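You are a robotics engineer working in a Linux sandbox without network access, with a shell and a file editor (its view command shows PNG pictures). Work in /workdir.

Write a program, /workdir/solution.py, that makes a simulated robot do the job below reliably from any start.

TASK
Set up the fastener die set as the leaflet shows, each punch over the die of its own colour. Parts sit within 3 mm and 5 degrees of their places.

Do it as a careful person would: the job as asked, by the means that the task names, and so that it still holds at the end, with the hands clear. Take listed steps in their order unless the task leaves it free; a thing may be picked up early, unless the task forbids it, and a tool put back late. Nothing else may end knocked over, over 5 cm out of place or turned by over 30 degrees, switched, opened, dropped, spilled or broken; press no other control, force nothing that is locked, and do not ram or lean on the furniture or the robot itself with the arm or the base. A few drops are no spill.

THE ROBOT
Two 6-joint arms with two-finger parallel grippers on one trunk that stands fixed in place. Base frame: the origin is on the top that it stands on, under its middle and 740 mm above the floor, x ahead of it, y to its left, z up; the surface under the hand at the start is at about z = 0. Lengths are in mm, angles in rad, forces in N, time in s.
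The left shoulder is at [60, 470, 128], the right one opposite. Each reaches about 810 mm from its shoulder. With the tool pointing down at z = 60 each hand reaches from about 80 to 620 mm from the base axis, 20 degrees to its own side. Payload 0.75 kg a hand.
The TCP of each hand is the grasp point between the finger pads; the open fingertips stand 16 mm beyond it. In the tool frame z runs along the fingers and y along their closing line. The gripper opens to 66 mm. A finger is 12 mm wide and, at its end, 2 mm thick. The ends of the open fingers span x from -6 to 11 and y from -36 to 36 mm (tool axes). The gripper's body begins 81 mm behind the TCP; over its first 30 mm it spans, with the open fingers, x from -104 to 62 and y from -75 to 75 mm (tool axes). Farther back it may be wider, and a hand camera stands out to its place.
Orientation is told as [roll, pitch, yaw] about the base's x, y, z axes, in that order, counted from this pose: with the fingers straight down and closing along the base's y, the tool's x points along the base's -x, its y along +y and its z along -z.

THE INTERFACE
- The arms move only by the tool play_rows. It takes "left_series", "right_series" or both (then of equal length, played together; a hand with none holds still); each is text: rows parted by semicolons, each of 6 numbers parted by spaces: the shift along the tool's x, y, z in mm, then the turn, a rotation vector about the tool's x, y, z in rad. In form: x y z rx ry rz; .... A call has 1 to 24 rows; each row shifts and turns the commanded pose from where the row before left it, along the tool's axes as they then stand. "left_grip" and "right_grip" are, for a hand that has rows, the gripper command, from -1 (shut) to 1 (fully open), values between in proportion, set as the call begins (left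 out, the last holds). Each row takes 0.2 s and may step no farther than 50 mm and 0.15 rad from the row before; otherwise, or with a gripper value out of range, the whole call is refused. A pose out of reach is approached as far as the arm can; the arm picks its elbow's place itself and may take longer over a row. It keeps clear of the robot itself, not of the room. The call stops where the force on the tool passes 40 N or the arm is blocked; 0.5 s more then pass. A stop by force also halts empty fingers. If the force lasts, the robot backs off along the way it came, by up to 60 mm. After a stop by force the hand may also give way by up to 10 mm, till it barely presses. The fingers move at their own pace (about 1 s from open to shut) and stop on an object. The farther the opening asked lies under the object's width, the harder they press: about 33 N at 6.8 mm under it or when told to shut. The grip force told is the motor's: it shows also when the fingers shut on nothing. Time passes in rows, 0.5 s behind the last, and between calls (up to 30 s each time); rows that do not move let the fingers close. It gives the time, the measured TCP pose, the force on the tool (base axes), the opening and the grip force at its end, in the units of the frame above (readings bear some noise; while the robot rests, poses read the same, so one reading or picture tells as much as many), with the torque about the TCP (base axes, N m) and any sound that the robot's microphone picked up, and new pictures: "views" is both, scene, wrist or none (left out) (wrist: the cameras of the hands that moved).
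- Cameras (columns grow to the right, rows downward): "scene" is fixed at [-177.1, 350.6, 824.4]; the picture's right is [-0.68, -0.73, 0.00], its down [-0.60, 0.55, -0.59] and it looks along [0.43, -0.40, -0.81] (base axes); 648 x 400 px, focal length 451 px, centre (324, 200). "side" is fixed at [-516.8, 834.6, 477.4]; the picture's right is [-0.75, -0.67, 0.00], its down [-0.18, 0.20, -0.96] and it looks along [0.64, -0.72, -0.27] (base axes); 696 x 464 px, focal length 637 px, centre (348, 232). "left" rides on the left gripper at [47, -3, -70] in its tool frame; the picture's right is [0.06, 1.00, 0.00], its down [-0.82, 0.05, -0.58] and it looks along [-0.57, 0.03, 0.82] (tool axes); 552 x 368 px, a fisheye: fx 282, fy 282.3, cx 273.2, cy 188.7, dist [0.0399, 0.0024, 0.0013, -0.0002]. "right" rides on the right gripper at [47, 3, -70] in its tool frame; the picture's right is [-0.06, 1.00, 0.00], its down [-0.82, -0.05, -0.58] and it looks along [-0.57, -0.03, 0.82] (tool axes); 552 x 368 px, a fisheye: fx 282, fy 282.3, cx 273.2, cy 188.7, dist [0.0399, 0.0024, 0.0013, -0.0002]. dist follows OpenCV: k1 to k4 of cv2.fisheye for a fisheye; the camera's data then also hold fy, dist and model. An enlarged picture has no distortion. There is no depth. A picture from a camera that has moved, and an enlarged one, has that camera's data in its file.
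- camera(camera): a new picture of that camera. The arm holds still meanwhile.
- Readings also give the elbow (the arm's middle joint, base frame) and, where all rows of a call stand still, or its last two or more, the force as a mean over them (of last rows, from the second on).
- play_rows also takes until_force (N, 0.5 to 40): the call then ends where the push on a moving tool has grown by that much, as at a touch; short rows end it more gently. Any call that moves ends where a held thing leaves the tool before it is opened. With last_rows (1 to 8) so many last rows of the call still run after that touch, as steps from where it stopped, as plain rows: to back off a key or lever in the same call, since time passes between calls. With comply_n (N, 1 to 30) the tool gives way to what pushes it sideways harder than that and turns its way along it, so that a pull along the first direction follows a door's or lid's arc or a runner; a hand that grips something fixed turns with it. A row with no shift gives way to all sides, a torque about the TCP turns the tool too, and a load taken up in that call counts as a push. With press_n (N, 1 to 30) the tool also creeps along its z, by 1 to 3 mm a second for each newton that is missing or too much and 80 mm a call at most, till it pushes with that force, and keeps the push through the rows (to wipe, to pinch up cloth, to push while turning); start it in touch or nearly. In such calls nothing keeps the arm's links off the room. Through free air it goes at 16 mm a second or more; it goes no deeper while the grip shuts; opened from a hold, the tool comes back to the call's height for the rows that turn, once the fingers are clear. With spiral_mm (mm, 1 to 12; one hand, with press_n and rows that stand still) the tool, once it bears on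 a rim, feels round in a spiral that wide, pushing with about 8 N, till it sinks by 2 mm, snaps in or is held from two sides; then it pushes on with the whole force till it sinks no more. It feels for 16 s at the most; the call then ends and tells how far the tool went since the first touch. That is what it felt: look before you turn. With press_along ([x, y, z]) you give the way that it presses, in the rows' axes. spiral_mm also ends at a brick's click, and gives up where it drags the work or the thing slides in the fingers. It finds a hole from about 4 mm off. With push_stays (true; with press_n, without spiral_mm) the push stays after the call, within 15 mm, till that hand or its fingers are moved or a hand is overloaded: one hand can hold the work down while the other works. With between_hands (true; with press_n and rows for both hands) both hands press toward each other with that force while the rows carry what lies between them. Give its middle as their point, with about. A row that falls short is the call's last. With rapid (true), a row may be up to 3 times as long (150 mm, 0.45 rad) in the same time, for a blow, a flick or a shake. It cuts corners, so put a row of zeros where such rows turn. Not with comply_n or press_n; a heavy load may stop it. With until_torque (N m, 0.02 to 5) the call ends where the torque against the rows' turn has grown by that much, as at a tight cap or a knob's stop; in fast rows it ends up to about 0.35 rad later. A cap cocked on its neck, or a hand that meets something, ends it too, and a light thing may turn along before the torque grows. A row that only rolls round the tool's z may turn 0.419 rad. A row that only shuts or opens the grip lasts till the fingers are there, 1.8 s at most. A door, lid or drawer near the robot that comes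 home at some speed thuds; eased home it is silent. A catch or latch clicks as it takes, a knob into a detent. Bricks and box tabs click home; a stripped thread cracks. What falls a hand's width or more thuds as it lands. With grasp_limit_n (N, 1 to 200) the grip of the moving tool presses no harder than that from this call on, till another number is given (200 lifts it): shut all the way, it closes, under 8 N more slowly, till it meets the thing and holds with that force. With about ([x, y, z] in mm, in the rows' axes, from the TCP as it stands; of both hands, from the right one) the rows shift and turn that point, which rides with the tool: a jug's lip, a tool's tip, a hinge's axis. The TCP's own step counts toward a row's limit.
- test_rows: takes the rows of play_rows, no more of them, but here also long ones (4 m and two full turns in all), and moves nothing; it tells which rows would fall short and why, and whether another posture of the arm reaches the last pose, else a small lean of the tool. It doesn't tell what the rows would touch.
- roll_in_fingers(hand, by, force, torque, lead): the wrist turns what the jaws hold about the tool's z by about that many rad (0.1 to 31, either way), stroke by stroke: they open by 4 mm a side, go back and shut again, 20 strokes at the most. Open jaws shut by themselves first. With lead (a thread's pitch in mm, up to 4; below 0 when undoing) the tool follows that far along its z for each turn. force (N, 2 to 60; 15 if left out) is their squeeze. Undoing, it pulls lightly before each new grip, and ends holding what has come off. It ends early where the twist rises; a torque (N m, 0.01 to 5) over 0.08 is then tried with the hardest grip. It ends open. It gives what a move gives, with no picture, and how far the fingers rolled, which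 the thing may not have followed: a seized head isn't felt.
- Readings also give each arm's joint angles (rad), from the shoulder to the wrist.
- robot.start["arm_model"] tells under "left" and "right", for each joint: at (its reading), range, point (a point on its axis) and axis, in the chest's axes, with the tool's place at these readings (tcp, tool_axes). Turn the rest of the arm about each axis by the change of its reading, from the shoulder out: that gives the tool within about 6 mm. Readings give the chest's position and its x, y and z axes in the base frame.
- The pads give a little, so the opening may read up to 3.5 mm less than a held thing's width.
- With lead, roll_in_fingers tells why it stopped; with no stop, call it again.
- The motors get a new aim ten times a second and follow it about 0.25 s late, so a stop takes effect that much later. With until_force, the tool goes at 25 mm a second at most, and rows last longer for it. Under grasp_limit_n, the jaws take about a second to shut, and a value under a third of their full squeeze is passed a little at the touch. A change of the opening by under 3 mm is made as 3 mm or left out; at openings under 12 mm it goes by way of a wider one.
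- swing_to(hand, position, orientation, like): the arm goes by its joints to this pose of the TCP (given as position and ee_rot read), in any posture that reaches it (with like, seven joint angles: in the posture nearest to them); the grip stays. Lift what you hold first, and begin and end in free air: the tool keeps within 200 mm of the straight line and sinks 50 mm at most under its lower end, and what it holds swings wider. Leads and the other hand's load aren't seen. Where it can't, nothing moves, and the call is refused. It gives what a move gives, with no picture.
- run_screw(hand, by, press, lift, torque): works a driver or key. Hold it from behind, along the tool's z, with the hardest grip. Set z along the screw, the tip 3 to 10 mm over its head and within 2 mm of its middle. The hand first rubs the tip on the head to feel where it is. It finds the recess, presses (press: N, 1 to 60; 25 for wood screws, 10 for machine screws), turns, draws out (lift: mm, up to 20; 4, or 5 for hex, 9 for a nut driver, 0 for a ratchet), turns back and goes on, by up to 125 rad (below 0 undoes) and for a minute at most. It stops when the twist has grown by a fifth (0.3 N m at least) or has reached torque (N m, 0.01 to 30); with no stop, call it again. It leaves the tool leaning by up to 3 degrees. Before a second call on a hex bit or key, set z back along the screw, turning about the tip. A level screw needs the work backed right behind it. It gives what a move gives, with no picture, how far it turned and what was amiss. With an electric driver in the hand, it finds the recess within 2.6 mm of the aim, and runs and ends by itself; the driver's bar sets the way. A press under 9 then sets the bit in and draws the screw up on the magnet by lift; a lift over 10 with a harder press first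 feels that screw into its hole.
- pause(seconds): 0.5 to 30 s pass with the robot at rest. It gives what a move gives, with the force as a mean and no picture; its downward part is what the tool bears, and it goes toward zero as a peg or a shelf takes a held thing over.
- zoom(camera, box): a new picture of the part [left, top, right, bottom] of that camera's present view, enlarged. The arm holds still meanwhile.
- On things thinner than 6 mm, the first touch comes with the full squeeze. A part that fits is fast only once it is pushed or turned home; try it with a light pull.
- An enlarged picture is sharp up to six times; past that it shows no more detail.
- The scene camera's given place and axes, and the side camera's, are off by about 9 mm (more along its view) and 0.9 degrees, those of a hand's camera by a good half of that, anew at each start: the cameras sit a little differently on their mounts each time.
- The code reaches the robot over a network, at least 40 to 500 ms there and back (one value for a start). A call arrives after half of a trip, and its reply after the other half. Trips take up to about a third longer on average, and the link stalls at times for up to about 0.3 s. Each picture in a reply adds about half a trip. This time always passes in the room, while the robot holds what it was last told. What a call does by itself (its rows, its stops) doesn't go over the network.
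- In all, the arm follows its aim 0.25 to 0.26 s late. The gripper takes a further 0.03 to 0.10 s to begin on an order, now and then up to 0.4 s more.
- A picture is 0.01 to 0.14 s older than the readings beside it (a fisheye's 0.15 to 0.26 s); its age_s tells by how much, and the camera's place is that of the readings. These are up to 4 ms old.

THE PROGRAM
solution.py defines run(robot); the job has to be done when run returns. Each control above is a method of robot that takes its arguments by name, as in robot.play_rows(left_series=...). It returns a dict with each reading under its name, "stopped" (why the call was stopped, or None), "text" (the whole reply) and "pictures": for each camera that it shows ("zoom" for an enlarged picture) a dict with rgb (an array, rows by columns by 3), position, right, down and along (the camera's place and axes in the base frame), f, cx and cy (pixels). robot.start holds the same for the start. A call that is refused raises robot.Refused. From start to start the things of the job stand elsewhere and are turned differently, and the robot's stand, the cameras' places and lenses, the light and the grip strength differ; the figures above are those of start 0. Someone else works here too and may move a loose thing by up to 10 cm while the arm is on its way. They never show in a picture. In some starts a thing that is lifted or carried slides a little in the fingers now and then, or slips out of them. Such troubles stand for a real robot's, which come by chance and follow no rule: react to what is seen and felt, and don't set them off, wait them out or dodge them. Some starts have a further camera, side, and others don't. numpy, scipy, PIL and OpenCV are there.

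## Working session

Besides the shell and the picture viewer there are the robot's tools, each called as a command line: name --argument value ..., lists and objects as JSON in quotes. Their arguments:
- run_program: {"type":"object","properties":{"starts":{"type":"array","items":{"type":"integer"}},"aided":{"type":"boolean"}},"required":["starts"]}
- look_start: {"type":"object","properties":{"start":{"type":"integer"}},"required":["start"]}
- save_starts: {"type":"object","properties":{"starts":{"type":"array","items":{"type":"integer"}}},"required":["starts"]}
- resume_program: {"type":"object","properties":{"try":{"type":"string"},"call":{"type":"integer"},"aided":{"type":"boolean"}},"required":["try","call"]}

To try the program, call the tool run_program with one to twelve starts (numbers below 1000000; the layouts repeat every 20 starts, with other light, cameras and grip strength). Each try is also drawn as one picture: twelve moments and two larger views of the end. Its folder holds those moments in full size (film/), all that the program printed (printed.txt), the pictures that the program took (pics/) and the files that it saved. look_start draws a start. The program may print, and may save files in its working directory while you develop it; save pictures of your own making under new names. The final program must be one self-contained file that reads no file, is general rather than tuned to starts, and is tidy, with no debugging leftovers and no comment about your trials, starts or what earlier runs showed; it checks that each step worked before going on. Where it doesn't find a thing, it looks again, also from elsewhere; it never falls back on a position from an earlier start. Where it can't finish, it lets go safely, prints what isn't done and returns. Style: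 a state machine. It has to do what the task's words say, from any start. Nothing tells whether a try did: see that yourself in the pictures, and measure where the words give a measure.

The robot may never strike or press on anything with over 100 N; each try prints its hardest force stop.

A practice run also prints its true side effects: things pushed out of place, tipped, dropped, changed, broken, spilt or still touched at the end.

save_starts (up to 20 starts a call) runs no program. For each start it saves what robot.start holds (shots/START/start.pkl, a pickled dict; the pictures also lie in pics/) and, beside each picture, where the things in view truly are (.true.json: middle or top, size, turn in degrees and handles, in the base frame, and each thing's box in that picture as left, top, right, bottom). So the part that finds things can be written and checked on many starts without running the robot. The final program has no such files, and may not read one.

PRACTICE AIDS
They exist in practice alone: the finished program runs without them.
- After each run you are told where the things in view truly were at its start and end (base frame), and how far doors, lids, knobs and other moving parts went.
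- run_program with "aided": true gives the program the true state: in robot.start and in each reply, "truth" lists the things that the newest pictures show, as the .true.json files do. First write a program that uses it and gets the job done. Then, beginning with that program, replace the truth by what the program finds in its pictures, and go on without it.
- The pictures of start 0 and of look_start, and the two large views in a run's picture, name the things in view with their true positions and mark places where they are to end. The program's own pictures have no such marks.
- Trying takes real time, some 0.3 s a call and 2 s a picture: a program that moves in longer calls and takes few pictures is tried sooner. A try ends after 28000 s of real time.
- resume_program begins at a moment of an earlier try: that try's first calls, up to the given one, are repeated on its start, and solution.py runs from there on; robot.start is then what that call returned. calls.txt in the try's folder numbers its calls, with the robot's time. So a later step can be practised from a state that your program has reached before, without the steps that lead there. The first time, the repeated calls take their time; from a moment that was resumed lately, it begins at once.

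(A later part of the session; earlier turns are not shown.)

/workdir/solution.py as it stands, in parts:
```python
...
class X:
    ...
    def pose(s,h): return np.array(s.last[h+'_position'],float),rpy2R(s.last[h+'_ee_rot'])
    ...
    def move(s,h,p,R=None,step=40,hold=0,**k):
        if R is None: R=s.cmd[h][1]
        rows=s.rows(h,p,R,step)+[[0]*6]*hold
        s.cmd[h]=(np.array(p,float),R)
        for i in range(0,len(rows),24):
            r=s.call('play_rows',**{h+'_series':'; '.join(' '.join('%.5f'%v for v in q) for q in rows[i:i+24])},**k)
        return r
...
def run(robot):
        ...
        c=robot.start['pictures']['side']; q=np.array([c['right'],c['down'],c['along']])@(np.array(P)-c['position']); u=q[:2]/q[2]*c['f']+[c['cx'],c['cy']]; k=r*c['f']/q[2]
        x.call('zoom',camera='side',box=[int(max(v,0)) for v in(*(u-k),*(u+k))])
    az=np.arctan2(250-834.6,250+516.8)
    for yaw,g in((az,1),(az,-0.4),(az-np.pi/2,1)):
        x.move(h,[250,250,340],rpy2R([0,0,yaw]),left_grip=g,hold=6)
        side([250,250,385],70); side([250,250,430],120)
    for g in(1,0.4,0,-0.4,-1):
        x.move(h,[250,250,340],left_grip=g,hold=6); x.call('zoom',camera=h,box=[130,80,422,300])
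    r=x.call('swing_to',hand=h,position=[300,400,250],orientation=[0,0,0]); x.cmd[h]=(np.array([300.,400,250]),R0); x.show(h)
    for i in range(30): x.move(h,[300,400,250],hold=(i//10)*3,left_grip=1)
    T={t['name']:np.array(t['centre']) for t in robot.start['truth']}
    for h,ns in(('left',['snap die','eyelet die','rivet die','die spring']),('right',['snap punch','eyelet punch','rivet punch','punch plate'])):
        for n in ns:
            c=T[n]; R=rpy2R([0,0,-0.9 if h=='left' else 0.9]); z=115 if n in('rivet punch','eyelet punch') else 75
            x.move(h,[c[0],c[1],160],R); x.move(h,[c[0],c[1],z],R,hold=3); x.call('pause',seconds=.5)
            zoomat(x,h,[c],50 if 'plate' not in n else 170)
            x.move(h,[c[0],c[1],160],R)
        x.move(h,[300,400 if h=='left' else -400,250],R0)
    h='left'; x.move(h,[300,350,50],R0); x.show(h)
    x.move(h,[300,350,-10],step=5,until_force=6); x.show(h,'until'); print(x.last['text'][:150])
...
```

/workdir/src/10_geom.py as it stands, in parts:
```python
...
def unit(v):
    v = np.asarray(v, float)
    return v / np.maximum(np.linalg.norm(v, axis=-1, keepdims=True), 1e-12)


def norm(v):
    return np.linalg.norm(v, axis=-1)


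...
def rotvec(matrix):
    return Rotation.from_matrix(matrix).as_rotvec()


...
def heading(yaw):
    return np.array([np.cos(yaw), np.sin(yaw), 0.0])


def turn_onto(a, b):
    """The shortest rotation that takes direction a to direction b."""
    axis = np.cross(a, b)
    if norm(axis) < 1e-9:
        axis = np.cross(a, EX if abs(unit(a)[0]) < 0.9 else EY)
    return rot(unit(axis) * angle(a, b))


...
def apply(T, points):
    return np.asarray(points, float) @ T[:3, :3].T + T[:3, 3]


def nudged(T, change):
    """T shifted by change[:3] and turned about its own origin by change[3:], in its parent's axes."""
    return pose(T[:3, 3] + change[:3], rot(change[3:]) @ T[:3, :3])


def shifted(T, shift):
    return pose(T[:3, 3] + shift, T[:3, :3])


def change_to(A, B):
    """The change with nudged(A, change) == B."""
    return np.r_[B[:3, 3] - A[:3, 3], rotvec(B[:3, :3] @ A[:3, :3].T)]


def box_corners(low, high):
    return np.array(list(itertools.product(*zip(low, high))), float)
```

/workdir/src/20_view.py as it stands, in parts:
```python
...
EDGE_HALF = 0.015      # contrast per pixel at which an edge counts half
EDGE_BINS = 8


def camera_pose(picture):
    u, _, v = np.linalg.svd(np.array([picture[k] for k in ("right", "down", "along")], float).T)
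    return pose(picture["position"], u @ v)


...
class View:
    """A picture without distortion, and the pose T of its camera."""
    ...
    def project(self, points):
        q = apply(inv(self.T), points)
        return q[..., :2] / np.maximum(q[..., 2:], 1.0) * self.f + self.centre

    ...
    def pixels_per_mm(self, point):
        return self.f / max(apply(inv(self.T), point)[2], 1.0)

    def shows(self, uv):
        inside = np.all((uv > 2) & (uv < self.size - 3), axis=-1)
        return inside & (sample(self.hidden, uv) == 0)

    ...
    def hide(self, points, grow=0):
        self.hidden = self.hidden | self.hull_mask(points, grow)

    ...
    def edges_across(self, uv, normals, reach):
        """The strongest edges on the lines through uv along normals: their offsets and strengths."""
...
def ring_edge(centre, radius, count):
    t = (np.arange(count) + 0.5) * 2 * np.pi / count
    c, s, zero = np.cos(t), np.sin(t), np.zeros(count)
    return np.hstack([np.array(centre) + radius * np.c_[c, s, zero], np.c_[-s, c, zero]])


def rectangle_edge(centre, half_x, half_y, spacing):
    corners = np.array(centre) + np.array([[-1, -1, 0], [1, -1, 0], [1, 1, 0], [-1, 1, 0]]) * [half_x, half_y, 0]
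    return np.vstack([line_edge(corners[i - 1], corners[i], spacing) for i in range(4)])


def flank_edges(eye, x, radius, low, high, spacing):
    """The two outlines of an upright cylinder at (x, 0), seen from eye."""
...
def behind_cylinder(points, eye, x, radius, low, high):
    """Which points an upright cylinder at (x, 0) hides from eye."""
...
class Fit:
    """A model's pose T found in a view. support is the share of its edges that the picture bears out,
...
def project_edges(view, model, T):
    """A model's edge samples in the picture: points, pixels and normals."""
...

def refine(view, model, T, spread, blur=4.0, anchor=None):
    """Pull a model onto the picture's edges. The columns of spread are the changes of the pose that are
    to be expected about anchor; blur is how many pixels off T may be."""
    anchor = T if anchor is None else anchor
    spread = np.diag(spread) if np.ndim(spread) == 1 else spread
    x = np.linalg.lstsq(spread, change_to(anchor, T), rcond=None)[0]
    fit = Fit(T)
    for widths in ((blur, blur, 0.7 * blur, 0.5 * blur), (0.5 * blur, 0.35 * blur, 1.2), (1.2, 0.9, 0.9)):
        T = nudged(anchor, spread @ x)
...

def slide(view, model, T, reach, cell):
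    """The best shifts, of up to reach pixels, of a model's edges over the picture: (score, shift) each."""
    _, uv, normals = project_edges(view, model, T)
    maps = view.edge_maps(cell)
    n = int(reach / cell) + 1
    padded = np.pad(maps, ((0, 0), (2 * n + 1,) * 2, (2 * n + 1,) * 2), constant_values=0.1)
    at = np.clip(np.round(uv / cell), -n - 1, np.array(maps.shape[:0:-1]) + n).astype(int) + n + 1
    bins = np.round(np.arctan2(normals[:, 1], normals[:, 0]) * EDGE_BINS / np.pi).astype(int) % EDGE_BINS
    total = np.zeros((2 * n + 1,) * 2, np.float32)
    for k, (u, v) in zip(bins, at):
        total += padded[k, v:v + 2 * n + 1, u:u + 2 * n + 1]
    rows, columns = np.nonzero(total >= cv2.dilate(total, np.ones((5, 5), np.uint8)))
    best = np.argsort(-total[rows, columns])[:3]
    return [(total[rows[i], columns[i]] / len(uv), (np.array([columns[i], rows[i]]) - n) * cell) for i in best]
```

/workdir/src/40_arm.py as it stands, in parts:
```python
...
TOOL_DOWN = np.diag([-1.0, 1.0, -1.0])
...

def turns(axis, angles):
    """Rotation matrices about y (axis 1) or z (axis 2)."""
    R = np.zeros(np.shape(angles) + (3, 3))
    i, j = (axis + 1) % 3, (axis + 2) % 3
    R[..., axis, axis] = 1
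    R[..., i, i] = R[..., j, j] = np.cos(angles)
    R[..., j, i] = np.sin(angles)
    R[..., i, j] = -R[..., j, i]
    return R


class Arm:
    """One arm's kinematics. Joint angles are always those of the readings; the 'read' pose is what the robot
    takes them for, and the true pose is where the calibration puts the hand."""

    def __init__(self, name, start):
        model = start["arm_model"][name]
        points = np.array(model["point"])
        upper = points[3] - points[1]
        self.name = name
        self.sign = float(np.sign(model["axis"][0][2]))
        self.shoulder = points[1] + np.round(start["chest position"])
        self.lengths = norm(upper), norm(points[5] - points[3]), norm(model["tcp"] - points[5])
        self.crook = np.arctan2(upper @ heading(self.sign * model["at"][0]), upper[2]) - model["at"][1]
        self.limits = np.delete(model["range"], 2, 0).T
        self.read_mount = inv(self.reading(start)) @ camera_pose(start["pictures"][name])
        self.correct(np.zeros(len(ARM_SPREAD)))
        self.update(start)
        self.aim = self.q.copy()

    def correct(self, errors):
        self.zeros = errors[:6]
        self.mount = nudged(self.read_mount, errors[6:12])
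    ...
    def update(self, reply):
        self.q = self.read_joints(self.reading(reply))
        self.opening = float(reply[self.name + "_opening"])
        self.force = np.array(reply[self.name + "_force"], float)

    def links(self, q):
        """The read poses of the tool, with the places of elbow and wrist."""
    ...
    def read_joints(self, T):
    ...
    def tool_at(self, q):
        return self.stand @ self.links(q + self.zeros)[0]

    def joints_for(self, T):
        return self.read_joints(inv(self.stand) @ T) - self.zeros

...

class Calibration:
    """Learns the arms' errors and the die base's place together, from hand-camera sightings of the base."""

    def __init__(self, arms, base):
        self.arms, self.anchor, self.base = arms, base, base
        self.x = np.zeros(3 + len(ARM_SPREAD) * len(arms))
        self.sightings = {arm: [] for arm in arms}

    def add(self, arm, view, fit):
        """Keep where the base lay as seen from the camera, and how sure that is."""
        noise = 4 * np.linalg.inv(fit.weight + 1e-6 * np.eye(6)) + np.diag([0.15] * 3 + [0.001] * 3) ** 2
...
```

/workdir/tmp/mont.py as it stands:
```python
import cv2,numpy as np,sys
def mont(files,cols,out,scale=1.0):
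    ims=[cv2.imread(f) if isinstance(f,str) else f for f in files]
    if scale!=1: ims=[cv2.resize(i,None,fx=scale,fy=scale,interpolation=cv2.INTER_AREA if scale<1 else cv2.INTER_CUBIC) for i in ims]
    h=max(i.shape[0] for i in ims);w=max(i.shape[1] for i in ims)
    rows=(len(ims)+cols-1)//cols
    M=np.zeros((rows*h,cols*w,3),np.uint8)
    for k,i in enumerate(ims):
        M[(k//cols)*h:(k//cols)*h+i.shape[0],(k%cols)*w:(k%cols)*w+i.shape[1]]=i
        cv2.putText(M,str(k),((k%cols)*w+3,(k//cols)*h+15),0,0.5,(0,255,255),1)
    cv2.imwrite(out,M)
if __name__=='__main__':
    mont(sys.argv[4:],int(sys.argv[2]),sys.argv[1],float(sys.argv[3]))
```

View /workdir/tmp/m0.png

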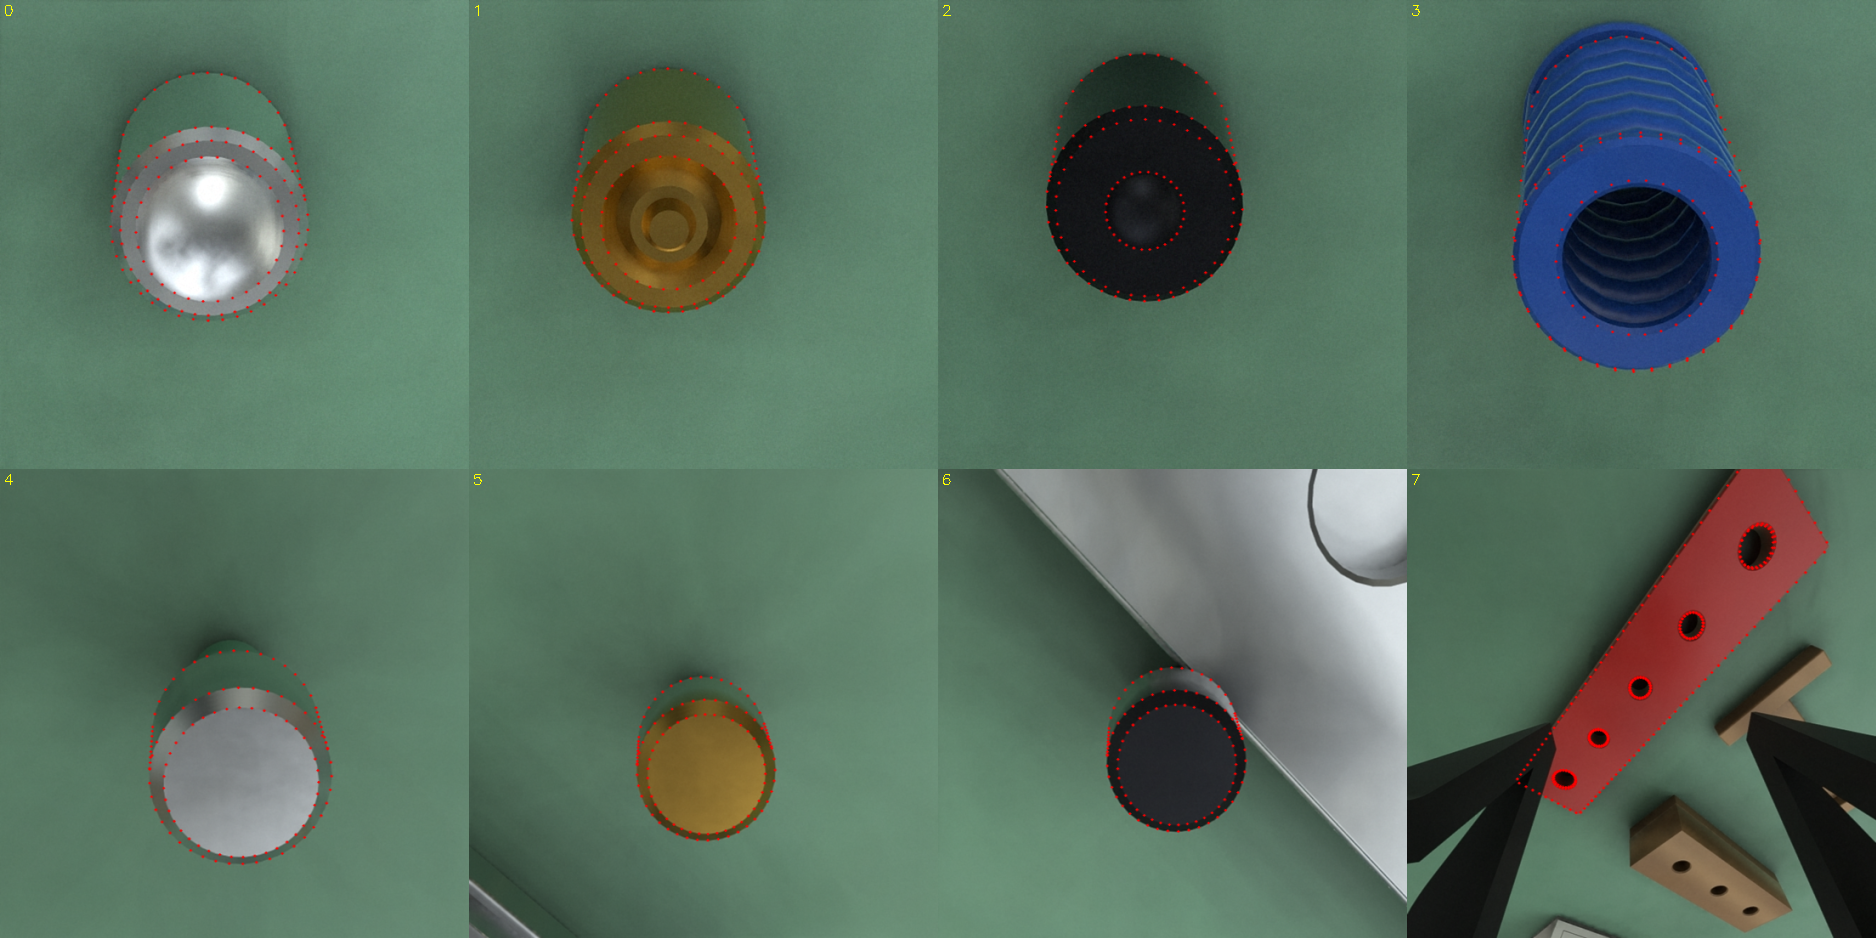

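```bash
cd /workdir && python - <<'E'
s=open('src/20_view.py').read()
a=s.index('def refine('); b=s.index('def slide(')
s=s[:a]+'''def measure_edges(view, model, T, blur):
    """For each edge sample in sight: how many pixels a change of T moves it, the offsets and strengths of the
    picture's edges near it, and the picture's scale. Last comes the number of all samples."""
    points, uv, normals = project_edges(view, model, T)
    shown = view.shows(uv)
    points, uv, normals = points[shown], uv[shown], normals[shown]
    q = apply(inv(view.T), points)
    scale = view.f / q[:, 2]
    pull = np.c_[normals, -(normals * q[:, :2]).sum(1) / q[:, 2]] * scale[:, None] @ view.T[:3, :3].T
    reach = int(2.5 * np.clip(blur * view.pixels_per_mm(T[:3, 3]), 1, 40)) + 2
    offset, strength = view.edges_across(uv, normals, reach)
    return np.hstack([pull, np.cross(points - T[:3, 3], pull)]), offset, strength, scale, [len(shown)]


def refine(views, model, T, spread, blur, anchor=None):
    """Pull a model onto the pictures' edges. The columns of spread are the changes of the pose that are
    to be expected about anchor; blur is how many millimetres off the edges may lie at first."""
    anchor = T if anchor is None else anchor
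    spread = np.diag(spread) if np.ndim(spread) == 1 else spread
    x = np.linalg.lstsq(spread, change_to(anchor, T), rcond=None)[0]
    finest = max(0.9 / max(view.pixels_per_mm(T[:3, 3]) for view in views), SHAPE_TOLERANCE)
    blur = max(blur, 1.5 * finest)
    for stage in np.geomspace(blur, 1.3 * finest, 2 + int(np.log2(blur / finest))):
        T = nudged(anchor, spread @ x)
        measured = [measure_edges(view, model, T, stage) for view in views]
        full, offset, strength, scale, counts = map(np.concatenate, zip(*measured))
        if len(full) < 8:
            return Fit(T)
        J, step = full @ spread, np.zeros(len(x))
        for narrowing in (1, 1, 0.7, 0.55):
            width = np.maximum(max(narrowing * stage, SHAPE_TOLERANCE) * scale, 0.9)
            near = strength * np.exp(-0.5 * ((offset - (J @ step)[:, None]) / width[:, None]) ** 2)
            total = near.sum(1)
            aim = (near * offset).sum(1) / (total + 1e-9)
            w = total / (total + 0.15) / (1.5 * width) ** 2
            step = np.linalg.solve(J.T @ (J * w[:, None]) + np.eye(len(x)), J.T @ (w * aim) - x)
        x = x + step
    return Fit(nudged(anchor, spread @ x), float(near.max(1).mean()), len(full) / counts.sum(),
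               full.T @ (full * w[:, None]))


'''+s[b:]
s=s.replace("EDGE_BINS = 8\n","EDGE_BINS = 8\nSHAPE_TOLERANCE = 0.12\n")
open('src/20_view.py','w').write(s)
E
cat > src/25_solids.py <<'E'
# ---------------------------------------------------------------- solids and clearance

FAR = 25.0      # a clearance beyond this makes no difference


class Solid:
    """A box about the origin of T, with its upright edges rounded by radius."""

    def __init__(self, T, half, radius=0.0):
        self.T, self.half, self.radius = T, np.asarray(half, float), radius

    def moved(self, T):
        return Solid(T @ self.T, self.half, self.radius)

    def grown(self, margin):
        return Solid(self.T, self.half + margin, self.radius + margin)

    def distance(self, points):
        out = np.abs((points - self.T[:3, 3]) @ self.T[:3, :3]) - self.half
        x, y, z = out[..., 0] + self.radius, out[..., 1] + self.radius, out[..., 2]
        flat = np.hypot(np.maximum(x, 0), np.maximum(y, 0)) + np.minimum(np.maximum(x, y), 0) - self.radius
        return np.hypot(np.maximum(flat, 0), np.maximum(z, 0)) + np.minimum(np.maximum(flat, z), 0)

    def hull(self):
        rim = ring_edge((0, 0, 0), 1, 24)[:, :3]
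        rim = np.sign(rim) * (self.half - self.radius) + self.radius * rim
        return apply(self.T, np.vstack([rim + self.half * EZ, rim - self.half * EZ]))

    def balls(self, size):
        """Rows of centre and radius that together enclose the solid."""
        counts = np.ceil(2 * self.half / size).astype(int)
        cell = self.half / counts
        centres = np.array(list(itertools.product(*(np.linspace(c - h, h - c, n) for h, c, n in zip(self.half, cell, counts)))))
        return np.c_[apply(self.T, centres), np.full(len(centres), norm(cell))]


def box(low, high):
    low, high = np.array(low, float), np.array(high, float)
    return Solid(pose((low + high) / 2), (high - low) / 2)


def rod(a, b, radius):
    a, b = np.array(a, float), np.array(b, float)
    return Solid(pose((a + b) / 2, turn_onto(EZ, b - a)), (radius, radius, norm(b - a) / 2), radius)


def clearances(solids, groups):
    """How far each of N postures keeps from each solid. A group is the centres (N, K, 3) and radii (K) of
    balls that lie near one another."""
    least = np.full((len(groups[0][0]), len(solids)), FAR)
    for centres, radii in groups:
        middle = centres.mean(1)
        extent = (norm(centres - middle[:, None]) + radii).max(1, initial=0)
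        for i, solid in enumerate(solids):
            near = solid.distance(middle) - extent < least[:, i]
            if near.any():
                least[near, i] = np.minimum(least[near, i], (solid.distance(centres[near]) - radii).min(1))
    return least


def distance_to(solids, points):
    return np.min([solid.distance(points) for solid in solids], axis=0)


E
cat > src/30_models.py <<'E'
# ---------------------------------------------------------------- the things on the table

# The die base's frame: x from the SNAP socket to the RIVET socket, y away from the labels, z up from the table.
SOCKET_X = {"snap": -34.0, "eyelet": 0.0, "rivet": 34.0}
POST_X = (-68.0, 68.0)
SOCKET_FLOOR, BASE_TOP, POST_TOP, POST_RADIUS = 12.0, 22.0, 95.0, 5.9
PLATE_BOTTOM, PLATE_TOP = 62.0, 76.0
BASE_SOLIDS = [box((-112, -36, 0), (112, 36, 13)), box((-88, -34, 0), (88, 34, BASE_TOP))] + [
    rod((x, 0, 0), (x, 0, POST_TOP), POST_RADIUS) for x in POST_X]


def base_edges(eye):
    flange = rectangle_edge((0, 0, 11.5), 111.75, 35.8, 6)
    edges = [flange[(np.abs(flange[:, 0]) > 90) | (flange[:, 1] * eye[1] > 34 * 34)],
             rectangle_edge((0, 0, BASE_TOP), 87.8, 33.9, 6)]
    for x in SOCKET_X.values():
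        edges += [ring_edge((x, 0, BASE_TOP - 1), 10.75, 24), rectangle_edge((x, -25, BASE_TOP + 0.55), 15, 4.55, 4)]
    for x in POST_X:
        edges += [flank_edges(eye, x, POST_RADIUS, BASE_TOP, POST_TOP - 5, 6), ring_edge((x, 0, POST_TOP), 4.25, 14)]
    edges += [ring_edge((x, y, 13), 4.3, 8) for x in (-100, 100) for y in (-22, 22)]
    edges = np.vstack(edges)
    for x in POST_X:
        edges = edges[~behind_cylinder(edges[:, :3], eye, x, POST_RADIUS - 0.3, BASE_TOP, POST_TOP - 2)]
    return edges


class Turned:
    """A round part about its middle, z along its axis: cylinders as (radius, low, high) and further rims as
    (radius, z). The fingers take it at grip_z, or up to grip_shift nearer to the end that they come from."""

    turns = np.arange(0, 360, 10) * DEG

    def __init__(self, cylinders, rims, grip_z, grip_shift):
        self.cylinders, self.grip_z, self.grip_shift = cylinders, grip_z, grip_shift
        self.width = 2 * cylinders[0][0]
        self.half_height = max(high for _, _, high in cylinders)
        self.solids = [rod(low * EZ, high * EZ, radius) for radius, low, high in cylinders]
        rims = list(rims) + [(radius, z) for radius, *ends in cylinders for z in ends]
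        self.rims = np.vstack([ring_edge(z * EZ, radius, int(3.5 * radius)) for radius, z in rims])

    def edges(self, eye):
        edges = np.vstack([self.rims] + [flank_edges(eye, 0, *cylinder, 2.5) for cylinder in self.cylinders])
        for radius, low, high in self.cylinders:
            edges = edges[~behind_cylinder(edges[:, :3], eye, 0, radius - 0.05, low + 0.05, high - 0.05)]
        return edges


class Plate:
    """The punch plate about its middle, x along it."""

    turns = np.array([0, np.pi])
    width, half_height, grip_z, grip_shift = 42.0, 7.0, 0.0, 1.0
    solids = [box((-86, -21, -7), (86, 21, 7))]
    top = np.vstack([rectangle_edge(7 * EZ, 85.8, 20.9, 4)] + [ring_edge((x, 0, 7), 6.5, 20) for x in POST_X]
                    + [ring_edge((x, 0, 7), 5.2, 20) for x in SOCKET_X.values()])

    def edges(self, eye):
        return self.top


def die_shape(dish_radius):
    return Turned([(10, -11, 11), (9, -12, 12)], [(dish_radius, 12)], 0, 6.5)


PUNCH = Turned([(9.5, 3.5, 17.7), (8, 10, 19.25), (4.7, -19.25, 3.5)], [], 11.25, 0)
SPRING = Turned([(11, -20, 20)], [(6.8, 20), (6.8, -20)], 0, 8)
PLATE = Plate()
DIES = {"snap": die_shape(7.5), "eyelet": die_shape(7), "rivet": die_shape(4)}

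# The leaflet's frame: the middle of its lower edge, x along it, y away from the reader.
LEAFLET_BOARD = pose(rotation=rot(-28 * DEG * EX))
LEAFLET_SOLIDS = [box((-210, -2, 0), (210, 6, 302)).moved(LEAFLET_BOARD), box((-210, 0, 0), (210, 195, 4)),
                  box((-160, 0, 0), (160, 150, 220)).moved(LEAFLET_BOARD)]
HOLDER_SOLIDS = [box((-65, -22, 0), (65, 22, 34))]
REST_SOLIDS = [box((-55, -30, 0), (-43, 30, 12)), box((43, -30, 0), (55, 30, 12)), box((-45, -7, 0), (45, 7, 6))]


class Part:
    """A part of the set: where it is (T, None while unknown), and its seat and the height at which its lower
    end enters that seat, both in the base's frame."""

    def __init__(self, name, shape, finish, x, bottom, entry):
        self.name, self.shape, self.finish, self.entry = name, shape, finish, entry
        self.seat = pose((x, 0, bottom + shape.half_height))
        self.T = None
        self.seated = False

    def solids(self, T=None):
        return [solid.moved(self.T if T is None else T) for solid in self.shape.solids]


def parts_in_order():
    """The parts in the order of the leaflet's steps."""
    finishes = {"snap": "silver", "eyelet": "brass", "rivet": "black"}
    return ([Part(f"{kind} die", DIES[kind], finishes[kind], x, SOCKET_FLOOR, BASE_TOP) for kind, x in SOCKET_X.items()]
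            + [Part(f"{side} spring", SPRING, "blue", x, BASE_TOP, POST_TOP) for side, x in zip(("left", "right"), POST_X)]
            + [Part("punch plate", PLATE, "red", 0, PLATE_BOTTOM, POST_TOP)]
            + [Part(f"{kind} punch", PUNCH, finishes[kind], x, PLATE_TOP - 22.5, PLATE_TOP) for kind, x in SOCKET_X.items()])


E
python - <<'E'
s=open('/workdir/src/40_arm.py').read()
s=s.replace('''

def turns(axis''','''
PAD = np.array([3.4, 0.0, 10.0])        # the point between the fingertips that holds a part, in the tool's frame
FULL_OPENING = 66.0
HAND_BODY = np.vstack([solid.balls(36) for solid in (
    box((-35, -76, -105), (25, 76, -78)), box((25, -18, -108), (62, 18, -60)),
    box((-112, -24, -148), (-30, 24, -100)), box((-35, -33, -200), (35, 33, -105)))])
TRUNK = [rod((0, 0, 0), (0, 0, 48), 50), rod((0, 0, 0), (0, 0, 105), 42), rod((0, 0, 70), (-230, 0, 890), 26)]
TABLE = box((-2000, -2000, -500), (2000, 2000, 0))


def finger_section(length):
    """The x and y range of a finger so far from its tip, y counted outward from the tip's inner edge."""
    return (max(-1.65 - 0.48 * length, -32), 8.4 + 0.23 * length), (0.1 * length, min(1.5 + 0.5 * length, 30))


def finger_balls(opening, lengths):
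    balls = []
    for length in lengths:
        (back, front), (inner, outer) = finger_section(length)
        radius = (outer - inner) / 2
        for x in np.linspace(back + 0.7 * radius, front - 0.7 * radius, 4 if length < 25 else 3):
            balls += [(x, side * (opening / 2 + inner + radius), 15.5 - length, 1.1 * radius) for side in (-1, 1)]
    return np.array(balls)


def finger_hulls(opening):
    for side in (-1, 1):
        sections = [(length, *finger_section(length)) for length in (0, 25, 50, 65)]
        yield np.array([(x, side * (opening / 2 + y), 15.5 - length) for length, xs, ys in sections for x in xs for y in ys])


def turns(axis''',1)
s=s.replace('''        self.aim = self.q.copy()
''','''        self.aim = self.q.copy()
        self.friction = Friction()
        self.load = []      # the solids of what the hand holds, in the tool's frame
''')
s=s.replace('''class Arm:
''','''class Friction:
    """How far each joint's command has to lead it: by middle + half to turn it up, middle - half to turn it down.
    Both are learnt as the arm moves."""

    def __init__(self):
        self.state = np.array([[0, -0.009, 0.002, 0, 0, 0], [0.005, 0.014, 0.010, 0.004, 0.003, 0.005]]).T
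        self.doubt = np.array([np.diag([half, 0.3 * half]) ** 2 for half in self.state[:, 1]])

    def lead(self, way=0):
        return self.state[:, 0] + way * self.state[:, 1]

    def unsettle(self, travel):
        """The arm's weight, and with it the lead, changes with posture and load."""
        change = self.state[:, 1] * min(0.04 + 1.5 * travel, 1)
        self.doubt += change[:, None, None] ** 2 * np.diag([1, 0.03])

    def observe(self, way, lead):
        for j in np.nonzero(way)[0]:
            h = np.array([1, way[j]])
            gain = self.doubt[j] @ h / (h @ self.doubt[j] @ h + 0.0005 ** 2)
            self.state[j] += gain * (lead[j] - self.state[j] @ h)
            self.doubt[j] -= np.outer(gain, h @ self.doubt[j])
        self.state[:, 1] = np.maximum(self.state[:, 1], 0.001)


class Arm:
''')
s=s.replace('''

class Calibration:''','''
    def balls(self, q, opening):
        """Groups of balls that enclose the arm and its load in each of the postures q."""
        T, elbow, wrist = self.links(q + self.zeros)
        T = self.stand @ T
        on_tool = [finger_balls(opening, (1, 3, 6, 9.5, 14, 20)), finger_balls(opening, (28, 38, 50, 64, 80)), HAND_BODY]
        on_tool += [solid.balls(15) for solid in self.load]
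        groups = [(balls[:, :3] @ T[:, :3, :3].transpose(0, 2, 1) + T[:, None, :3, 3], balls[:, 3]) for balls in on_tool]
        share = np.linspace(0, 1, 7)[:, None]
        groups.append((wrist[:, None] + share * (elbow - wrist)[:, None], np.array([55, 50, 42, 42, 42, 45, 60])))
        groups.append((elbow[:, None] + share[1:4] * (self.shoulder - elbow)[:, None], np.array([60, 55, 50])))
        return groups

    def folds_onto_itself(self, q):
        T, elbow, wrist = self.links(q)
        outer = HAND_BODY[HAND_BODY[:, 2] > -150]
        centres = outer[:, :3] @ T[:, :3, :3].transpose(0, 2, 1) + T[:, None, :3, 3]
        folded = np.zeros(len(q), bool)
        for end, radius in ((wrist, 25), (self.shoulder, 40)):
            link, off = (end - elbow)[:, None], centres - elbow[:, None]
            share = np.clip((off * link).sum(2) / (link ** 2).sum(2), 0, 0.85)
            folded |= (norm(off - share[..., None] * link) < outer[:, 3] + radius).any(1)
        return folded

    def stand_solids(self):
        foot = self.shoulder * [1, 1, 0]
        return [rod(foot, foot + 14 * EZ, 112), rod(foot, foot + 170 * EZ, 75),
                box(foot + [-200, -60, 0], foot + [0, 60, 65])]

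    def moving_solids(self):
        _, elbow, wrist = self.links(self.q + self.zeros)
        return [rod(self.shoulder, elbow + 60 * unit(elbow - self.shoulder), 80),
                rod(elbow, wrist + 50 * unit(wrist - elbow), 50),
                box((-112, -76, -230), (62, 76, -55)).moved(self.tool), box((-32, -62, -60), (28, 62, 16)).moved(self.tool)]


class Calibration:''')
open('/workdir/src/40_arm.py','w').write(s)
E
cat > src/50_motion.py <<'E'
# ---------------------------------------------------------------- moving and looking

JOINT_WEIGHTS = np.array([1.5, 1.5, 1.0, 0.5, 0.5, 0.25])


class Trouble(Exception):
    """A step did not work."""


def joint_line(arm, a, b, step):
    """Postures from a (left out) to b, so close that the tool moves at most step and one row's turn between them."""
    T = arm.links(np.linspace(a, b, 17))[0]
    moves = np.linalg.inv(T[:-1]) @ T[1:]
    rows = 16 * max(norm(moves[:, :3, 3]).max() / step, norm(rotvec(moves[:, :3, :3])).max() / min(0.11, step / 150))
    return np.linspace(a, b, int(rows) + 2)[1:]


def free_route(arm, goal, solids, opening):
    """Postures to pass on a clear way to the posture goal, or None."""
    ends = np.array([arm.q, goal])
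    needed = np.minimum(clearances(solids, arm.balls(ends, opening)) - 1, 15)
    routes = [[goal]]
    for rise, radius in itertools.product((0, 70, 130, 200, 280, 360), (560, 400, 280, 200)):
        tools = arm.tool_at(ends)
        out = (arm.links(ends)[2] - arm.shoulder) * [1, 1, 0]
        tools[:, 2, 3] = np.maximum(tools[:, 2, 3], min(tools[:, 2, 3].min() + rise, 400))
        tools[:, :3, 3] -= unit(out) * np.maximum(norm(out) - radius, 0)[:, None]
        first, second = arm.joints_for(tools)
        routes += [[first, goal], [second, goal], [first, second, goal]]
        folded = np.array([[q[0], -0.5, 1.75, 0, 1.6, 0] for q in ends])
        routes += [[first, *folded, second, goal]]
    for route in sorted(routes, key=lambda route: norm(np.diff([arm.q] + route, axis=0) * JOINT_WEIGHTS).sum()):
        if (arm.slack(np.array(route))[:-1] < 0).any():
            continue
        way = np.vstack([joint_line(arm, a, b, 15) for a, b in zip([arm.q] + route, route)])
        gone = np.arange(len(way))[:, None]
        enough = np.minimum(np.minimum(needed[0] + 2 * gone, needed[1] + 2 * gone[::-1]), 15)
        if (clearances(solids, arm.balls(way, opening)) >= enough).all() and not arm.folds_onto_itself(way[3:]).any():
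            return route
    return None


class Driver:
    """Moves the arms along joint paths, leading each joint's command by its friction, and takes pictures."""

    def __init__(self, robot):
        self.robot = robot
        self.arms = [Arm(name, robot.start) for name in ("left", "right")]
        self.resting = False

    def call(self, control, **arguments):
        try:
            reply = getattr(self.robot, control)(**arguments)
        except self.robot.Refused as refusal:
            raise Trouble(f"{control} was refused: {refusal}") from None
        if control != "zoom":
            self.resting = control == "pause"
            for arm in self.arms:
                arm.update(reply)
        return reply

    def anchor(self, arm):
        """Command the arm to where it is, so that the rows which follow start from a known aim."""
        arm.aim = arm.q + arm.friction.lead()
        T = arm.links(arm.aim)[0]
        self.call("swing_to", hand=arm.name, position=T[:3, 3].tolist(), like=np.insert(arm.aim, 2, 0).tolist(),
                  orientation=Rotation.from_matrix(T[:3, :3] @ TOOL_DOWN).as_euler("xyz").tolist())

    def play(self, arm, aims, opening=None, **options):
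        if opening is not None:
            options[arm.name + "_grip"] = float(np.clip(2 * opening / FULL_OPENING - 1, -1, 1))
        for first in range(0, len(aims), 24):
            batch = aims[first:first + 24]
            T = arm.links(np.vstack([arm.aim, batch]))[0]
            moves = np.linalg.inv(T[:-1]) @ T[1:]
            rows = np.hstack([moves[:, :3, 3], rotvec(moves[:, :3, :3])])
            options[arm.name + "_series"] = "; ".join(" ".join(f"{v:.6f}" for v in row) for row in rows)
            stopped = self.call("play_rows", **options)["stopped"]
            if stopped:
                arm.aim = arm.q + arm.friction.lead()
                raise Trouble(f"the {arm.name} arm was stopped: {stopped}")
            arm.aim = batch[-1]

    def follow(self, arm, way, opening=None, free=True):
        """Pass through the postures of way. Only a move through free air tells about the friction."""
        lead, aims = arm.aim - arm.q, []
        for q, move in zip(way, np.diff(np.vstack([arm.q, way]), axis=0)):
            heading_ = np.sign(move) * (np.abs(move) * len(way) > 0.0003)
            lead = np.where(heading_ == 0, lead, arm.friction.lead(heading_))
            aims.append(q + lead)
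        arm.friction.unsettle(norm((way[-1] - arm.q) * JOINT_WEIGHTS))
        self.play(arm, np.vstack([joint_line(arm, arm.aim, aims[0], 48), *aims[1:], aims[-1]]), opening)
        if norm(arm.tool_at(way[-1])[:3, 3] - arm.tool[:3, 3]) > 25:
            arm.aim = arm.q + arm.friction.lead()
            raise Trouble(f"the {arm.name} arm did not get where it was sent")
        if free:
            arm.friction.observe(heading_, arm.aim - arm.q)

    def travel(self, arm, goal, solids, opening=None):
        route = free_route(arm, goal, solids, max(arm.opening, opening or 0))
        if route is None:
            raise Trouble(f"the {arm.name} arm has no clear way")
        way = []
        for a, b in zip([arm.q] + route, route):
            line = joint_line(arm, a, b, 30 if arm.load else 42)
            last = np.vstack([a, line])[-2]
            way += [*line[:-1], last + 0.6 * (b - last), last + 0.9 * (b - last), b]
        self.follow(arm, np.array(way), opening)

    def straight(self, arm, T, step=10.0, opening=None, free=True):
        """Take the tool to T on a straight line."""
        start = arm.tool
        change = change_to(start, T)
        count = int(max(norm(change[:3]) / step, norm(change[3:]) / 0.06)) + 1
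        way = arm.joints_for(np.array([nudged(start, change * (k + 1) / count) for k in range(count)]))
        if np.abs(np.diff(np.vstack([arm.q, way]), axis=0)).max() > 0.5:
            raise Trouble(f"the {arm.name} arm cannot go straight there")
        self.follow(arm, way, opening, free)

    def settle(self, arm, T, point=PAD, within=(0.5, 0.5, 1.0)):
        """Correct the pose until a point of the tool is where T has it."""
        for _ in range(7):
            miss = apply(arm.tool, point) - apply(T, point)
            if norm(miss / within) < 1 and norm(change_to(arm.tool, T)[3:]) < 0.01:
                return
            self.straight(arm, T, 4.0)

    def grip(self, arm, opening):
        self.play(arm, arm.aim[None], opening)
        before = np.inf
        while abs(arm.opening - before) > 0.4:
            before = arm.opening
            self.call("pause", seconds=0.5)

    def look(self, arm, points):
        """An enlarged picture of these points from the hand's camera, with the fingers marked as hiding."""
        if not self.resting:
            self.call("pause", seconds=0.5)
        lens = self.robot.start["pictures"][arm.name]
        size = np.array(lens["rgb"].shape[1::-1])
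        rays = unit(apply(inv(arm.tool @ arm.mount), points))
        off_axis = np.arccos(rays[:, 2:])
        bent = off_axis * np.polyval([*lens["dist"][::-1], 1], off_axis ** 2)
        uv = unit(rays[:, :2]) * bent * [lens["f"], lens["fy"]] + [lens["cx"], lens["cy"]]
        low = np.clip(np.floor(uv.min(0)), 0, size - 20)
        high = np.clip(np.ceil(uv.max(0)), low + 20, size)
        picture = self.call("zoom", camera=arm.name, box=[int(v) for v in (*low, *high)])["pictures"]["zoom"]
        q = arm.read_joints(camera_pose(picture) @ inv(arm.read_mount))
        view = View(picture, arm.tool_at(q) @ arm.mount)
        view.arm, view.q = arm, q
        for finger in finger_hulls(arm.opening):
            view.hide(apply(arm.tool_at(q), finger), 0.006 * view.f)
        return view


def viewpoint(arm, target, eyes, penalties, solids, cost=lambda q: 0):
    """The best posture from which the hand's camera sees target from one of the eyes: (cost, posture)."""
    sight = eyes[:, None] + np.linspace(0.1, 0.9, 25)[:, None] * (target - eyes)[:, None]
    clear = distance_to(solids, sight).min(1) > 10
    eyes, penalties = eyes[clear], penalties[clear]
    along = unit(target - eyes)
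    right = unit(np.cross(along, EX))
    cameras = np.tile(np.eye(4), (len(eyes), 1, 1))
    cameras[:, :3] = np.stack([right, np.cross(along, right), along, eyes], -1)
    spins = np.array([pose(rotation=rot(roll * DEG * EZ) @ rot(dip * DEG * EX)) @ inv(arm.mount)
                      for roll in range(0, 360, 20) for dip in (0, -15)])
    q = arm.joints_for(cameras[:, None] @ spins).reshape(-1, 6)
    slack = arm.slack(q)
    costs = np.repeat(penalties, len(spins)) + 0.1 * norm((q - arm.q) * JOINT_WEIGHTS) + cost(q)
    order = [i for i in np.argsort(costs) if slack[i] > 0.12]
    for first in range(0, min(len(order), 1200), 60):
        batch = np.array(order[first:first + 60])
        free = clearances(solids, arm.balls(q[batch], FULL_OPENING)).min(1) >= 20
        free &= ~arm.folds_onto_itself(q[batch])
        if free.any():
            return costs[batch[free][0]], q[batch[free][0]]
    return np.inf, None


def dome(target, distances, leans):
    """Points above target at these distances and angles (in degrees) from the vertical."""
    return np.array([target + distance * (np.sin(lean * DEG) * heading(yaw * DEG) + np.cos(lean * DEG) * EZ)
                     for distance in distances for lean in leans for yaw in range(0, 360 if lean else 1, 30)])


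E
cat > dev/build.py <<'E'
import glob,sys
s=''.join(open(f).read() for f in sorted(glob.glob('/workdir/src/*.py')))
for f in sys.argv[1:]: s+='\n'+open(f).read()
open('/workdir/solution.py','w').write(s.rstrip()+'\n')
compile(s,'solution.py','exec')
E
cat > dev/log.py <<'E'
import pickle,time,traceback
np.set_printoptions(precision=2,suppress=True,linewidth=200)
class Logged:
    def __init__(s,r):
        s.r=r; s.start=r.start; s.Refused=r.Refused; s.log=[('start',{},s.strip(r.start))]; s.truth={}; s.note(r.start)
    def note(s,r):
        for t in r.get('truth') or []: s.truth[t['name']]=t
    def strip(s,r):
        d=dict(r); d['pictures']={k:{a:b for a,b in v.items() if a!='rgb'} for k,v in (r.get('pictures') or {}).items()}; return d
    def __getattr__(s,name):
        def f(**k):
            t=time.time(); r=getattr(s.r,name)(**k); d=s.strip(r); d['wall']=time.time()-t; d['cpu']=time.process_time(); s.log.append((name,k,d)); s.note(r); return r
        return f
LOG=[]
def say(*a):
    with open('say.txt','a') as f: print(len(LOG[0].log)-1 if LOG else '',*a,file=f)
VIEWS=[]
_look=Driver.look
def _look2(self,arm,points):
    v=_look(self,arm,points); VIEWS.append(dict(arm=arm.name,q=v.q,T=v.T.copy(),opening=arm.opening,call=len(LOG[0].log)-1,tag=TAG[0])); v.index=len(VIEWS)-1; return v
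Driver.look=_look2
TAG=['']
EXTRA={}
def logged(main):
    def run(robot):
        r=Logged(robot); LOG.append(r)
        try: main(r)
        except Exception: print(traceback.format_exc()[-1200:])
        finally: pickle.dump(r.log,open('log.pkl','wb')); pickle.dump((VIEWS,EXTRA),open('views.pkl','wb'))
    return run
E
cat > dev/e4.py <<'E'
@logged
def run(robot):
    d=Driver(robot); L,R=d.arms
    for a in d.arms: d.anchor(a)
    base=pose((260,-10,0),rot(-90*DEG*EZ)); cal=Calibration(d.arms,base)
    leaf=pose(np.array([579,-61,0])-96*heading(4*DEG),rot(-86*DEG*EZ))
    def room(arm,floor=0):
        o=L if arm is R else R
        return [TABLE.moved(pose(floor*EZ))]+TRUNK+L.stand_solids()+R.stand_solids()+o.moving_solids()+[s.moved(base) for s in BASE_SOLIDS]+[s.moved(leaf) for s in LEAFLET_SOLIDS]
    d.travel(R,np.array([0.3,-0.5,1.75,0,1.6,0]),room(R))
    a=L; seen=[]
    for k in range(6):
        eyes=dome(base[:3,3],(220,300,380),(0,20,35))
        c,q=viewpoint(a,base[:3,3]+40*EZ,eyes,np.zeros(len(eyes)),room(a,100)[1:]+[TABLE.moved(pose(50*EZ))],lambda q:-np.min([norm((q-s)*[1,1,1,1,1,.4]) for s in seen],0) if seen else 0)
        d.travel(a,q,room(a,50),66)
        v=d.look(a,apply(base,box_corners((-125,-50,0),(125,50,40))))
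        T=cal.base
        if k==0:
            sc,sh=slide(v,base_edges,T,0.16*v.f,4)[0]; u=v.project(T[:3,3]); Rr=turn_onto(v.rays(u),v.rays(u+sh)); e=v.T[:3,3]
            T=pose(e,Rr)@pose(-e)@T
        f=max((refine([v],base_edges,T,[10,10,10,.05,.05,.05],b) for b in(2,4,7)),key=lambda f:f.support)
        say('cal',q,'err',change_to(a.tool_at(q),a.tool)[:3],f.support,f.seen,change_to(cal.base,f.T)*[1,1,1,57,57,57])
        if f.support>.5: cal.add(a,v,f)
        seen.append(q)
    say(cal.base[:3,3],a.zeros*57.3)
    def tool(p,yaw,tilt=0):
        Rt=rot(yaw*EZ)@rot(tilt*EY)@TOOL_DOWN; return pose(np.array(p)-Rt@PAD,Rt)
    rng=np.random.default_rng(0)
    for p,yaw in(((260,24,130),-1),((250,300,80),0)):
        T=tool(p,yaw); d.travel(a,a.joints_for(T),room(a))
        for k in range(7):
            for i in range(4):
                say('fine',k,i,change_to(T,a.tool)*[1,1,1,57,57,57],(a.q-a.joints_for(T))*1e3,a.friction.state.T.ravel()*1e3)
                if i<3: d.straight(a,T,4)
            T=shifted(T,rng.normal(size=3)*2 if k%2 else EZ*(-15 if k%4==0 else 15)); d.straight(a,T,5)
    def show(tag,shape,T,sp=(3,3,3,.1,.1,.1)):
        v=d.look(a,apply(T,box_corners((-18,-18,-20),(18,18,22))))
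        f=refine([v],shape.edges,T,sp,2); H=inv(a.tool)@f.T
        say(tag,v.index,'sup %.2f %.2f'%(f.support,f.seen),f.T[:3,3],f.T[:2,2]*57.3,'inhand',H[:3,3],H[:2,2]*57.3,'open',a.opening,robot.log[-2][2]['left_grip_force'],a.force)
        return f.T
    for name,shape,p,yaw,cases in(('die',DIES['eyelet'],(223,204,12),-1,((6.5,0,0),(0,0,0),(6.5,0,2),(6.5,0,-2),(4.6,45,0),(5,-35,0))),('spring',SPRING,(375,33,20),-1,((8,0,0),(-5,0,0))),('punch',PUNCH,(302,-43,19.25),0,((11.25,0,0),(11.25,0,0),(4,0,0),(-3,0,0),(11.25,45,0)))):
        P=pose(p)
        for n,(h,tilt,off) in enumerate(cases):
            G=tool(P[:3,3]+h*EZ,yaw,-tilt*DEG)
            d.travel(a,a.joints_for(G@pose(-45*EZ)),room(a),shape.width+16)
            P=show(f'{name} {h} {tilt} {off} far',shape,P,(3,3,.7,.01,.01,.01))
            G=tool(P[:3,3]+h*EZ,yaw,-tilt*DEG)@pose(off*EX)
            d.straight(a,G@pose(-20*EZ)); d.settle(a,G@pose(-20*EZ)); d.straight(a,G,6); say('arr',change_to(G,a.tool)[:3]); d.settle(a,G)
            P=show('  open',shape,P,(3,3,3,.02,.02,.02))
            d.grip(a,0); P=show('  shut',shape,P); H=inv(a.tool)@P
            d.straight(a,shifted(a.tool,40*EZ)); P=show('  lift',shape,a.tool@H); H=inv(a.tool)@P
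            if name=='punch' and n==0:
                d.straight(a,shifted(a.tool,80*EZ)); p=(300,200,19.25); yaw=-1; d.travel(a,a.joints_for(tool((300,200,90),yaw)),room(a,60)); P=show('  carried',shape,a.tool@H); H=inv(a.tool)@P
            P=pose(np.array(p),turn_onto(P[:3,2],EZ)@P[:3,:3]); G=P@inv(H)
            d.straight(a,shifted(G,4*EZ),8); d.settle(a,shifted(G,4*EZ)); d.straight(a,shifted(G,-.5*EZ),2,free=False); say('down',change_to(G,a.tool)[:3])
            d.grip(a,shape.width+12); P=show('  released',shape,P)
            d.straight(a,a.tool@pose(-45*EZ))
E
python dev/build.py dev/log.py dev/e4.py
cat > tmp/a.py <<'E'
exec(open('/workdir/dev/dl.py').read())
st=pickle.load(open('shots/0/start.pkl','rb'))
L,R=Arm('left',st),Arm('right',st)
base=pose((260,-10,0),rot(-90*DEG*EZ))
sol=[TABLE]+TRUNK+L.stand_solids()+R.stand_solids()+R.moving_solids()+[s.moved(base) for s in BASE_SOLIDS]
print(len(HAND_BODY),[g[0].shape for g in L.balls(L.q[None],66)])
print(L.tool_at(np.array([0.3,-0.5,1.75,0,1.6,0])))
t=time.time(); eyes=dome(base[:3,3],(220,300,380),(0,20,35))
c,q=viewpoint(L,base[:3,3]+40*EZ,eyes,np.zeros(len(eyes)),sol); print(c,q,time.time()-t)
print(free_route(L,q,sol,66),time.time()-t)
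print(PUNCH.edges(np.array([50,0,100.])).shape,DIES['snap'].edges(np.array([50,0,100.])).shape)
E
python tmp/a.py
```

```text
38 [(1, 48, 3), (1, 30, 3), (1, 38, 3), (1, 7, 3), (1, 3, 3)]
[[ -0.92   0.3    0.27 299.4 ]
 [  0.28   0.96  -0.08 395.94]
 [ -0.29   0.    -0.96 323.12]
 [  0.     0.     0.     1.  ]]
0.0298312018243891 [0.97 0.16 1.29 0.54 1.65 0.89] 0.0062940120697021484
[array([0.97, 0.16, 1.29, 0.54, 1.65, 0.89])] 0.01406407356262207
(99, 6) (124, 6)
```

run_program --starts '[0,20]'

```text
start 0: the program ran to its end; ended at 314 s after 234 calls; force stops 0; side effects: die eyelet is still touched; picture: runs/006_start0/film.png
truly, at the start (base frame, mm): snap die middle [342.0, 115.0, 12.0], turned -156.0 degrees; snap punch middle [165.0, -182.0, 19.0], turned -144.0 degrees; eyelet die middle [223.0, 204.0, 12.0], turned -29.0 degrees; eyelet punch middle [180.0, -82.0, 19.0], turned 115.0 degrees; rivet die middle [135.0, 195.0, 12.0], turned 144.0 degrees; rivet punch middle [302.0, -43.0, 19.0], turned -101.0 degrees; die spring middle [429.0, -23.0, 20.0], turned -78.0 degrees; die spring middle [375.0, 33.0, 20.0], turned -158.0 degrees; punch plate middle [290.0, -374.0, 7.0], turned 4.0 degrees; punch holder middle [350.0, -240.0, 17.0], turned -90.0 degrees; plate rest middle [250.0, -270.0, 6.0], turned -90.0 degrees; leaflet middle [579.0, -61.0, 133.0], turned -86.0 degrees
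truly, at the end (base frame, mm): snap die middle [342.0, 115.0, 12.0], turned -156.0 degrees; snap punch middle [165.0, -182.0, 19.0], turned -144.0 degrees; eyelet die middle [222.0, 204.0, 50.0], turned -23.0 degrees; eyelet punch middle [180.0, -82.0, 19.0], turned 115.0 degrees; rivet die middle [135.0, 195.0, 12.0], turned 144.0 degrees; rivet punch middle [302.0, -43.0, 19.0], turned -101.0 degrees; die spring middle [429.0, -23.0, 20.0], turned -78.0 degrees; die spring middle [375.0, 33.0, 20.0], turned -158.0 degrees; punch plate middle [290.0, -374.0, 7.0], turned 4.0 degrees; plate rest middle [250.0, -270.0, 6.0], turned -90.0 degrees; punch holder middle [350.0, -240.0, 17.0], turned -90.0 degrees; leaflet middle [579.0, -61.0, 133.0], turned -86.0 degrees
Traceback (most recent call last):
  File "solution.py", line 888, in run
    try: main(r)
         ~~~~^^^
  File "solution.py", line 947, in run
    d.straight(a,shifted(G,4*EZ),8); d.settle(a,shifted(G,4*EZ)); d.straight(a,shifted(G,-.5*EZ),2,free=False); say('down',change_to(G,a.tool)[:3])
    ~~~~~~~~~~^^^^^^^^^^^^^^^^^^^^^
  File "solution.py", line 792, in straight
    raise Trouble(f"the {arm.name} arm cannot go straight there")
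<run_path>.Trouble: the left arm cannot go straight there

start 20: the program ran to its end; ended at 629 s after 493 calls; force stops 0; side effects: none; picture: runs/006_start20/film.png
truly, at the start (base frame, mm): snap die middle [342.0, 115.0, 12.0], turned -156.0 degrees; snap punch middle [165.0, -182.0, 19.0], turned -144.0 degrees; eyelet die middle [223.0, 204.0, 12.0], turned -29.0 degrees; eyelet punch middle [180.0, -82.0, 19.0], turned 115.0 degrees; rivet die middle [135.0, 195.0, 12.0], turned 144.0 degrees; rivet punch middle [302.0, -43.0, 19.0], turned -101.0 degrees; die spring middle [429.0, -23.0, 20.0], turned -78.0 degrees; die spring middle [375.0, 33.0, 20.0], turned -158.0 degrees; punch plate middle [290.0, -374.0, 7.0], turned 4.0 degrees; punch holder middle [350.0, -240.0, 17.0], turned -90.0 degrees; leaflet middle [579.0, -61.0, 133.0], turned -86.0 degrees; plate rest middle [250.0, -270.0, 6.0], turned -90.0 degrees
truly, at the end (base frame, mm): snap die middle [342.0, 115.0, 12.0], turned -156.0 degrees; snap punch middle [165.0, -182.0, 19.0], turned -144.0 degrees; eyelet die middle [221.0, 202.0, 12.0], turned -26.0 degrees; eyelet punch middle [180.0, -82.0, 19.0], turned 115.0 degrees; rivet die middle [135.0, 195.0, 12.0], turned 144.0 degrees; rivet punch middle [297.0, 201.0, 19.0], turned -161.0 degrees; die spring middle [429.0, -23.0, 20.0], turned -78.0 degrees; die spring middle [436.0, 33.0, 20.0], turned -158.0 degrees; punch plate middle [290.0, -374.0, 7.0], turned 4.0 degrees; plate rest middle [250.0, -270.0, 6.0], turned -90.0 degrees; punch holder middle [350.0, -240.0, 17.0], turned -90.0 degrees; leaflet middle [579.0, -61.0, 133.0], turned -86.0 degrees
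```

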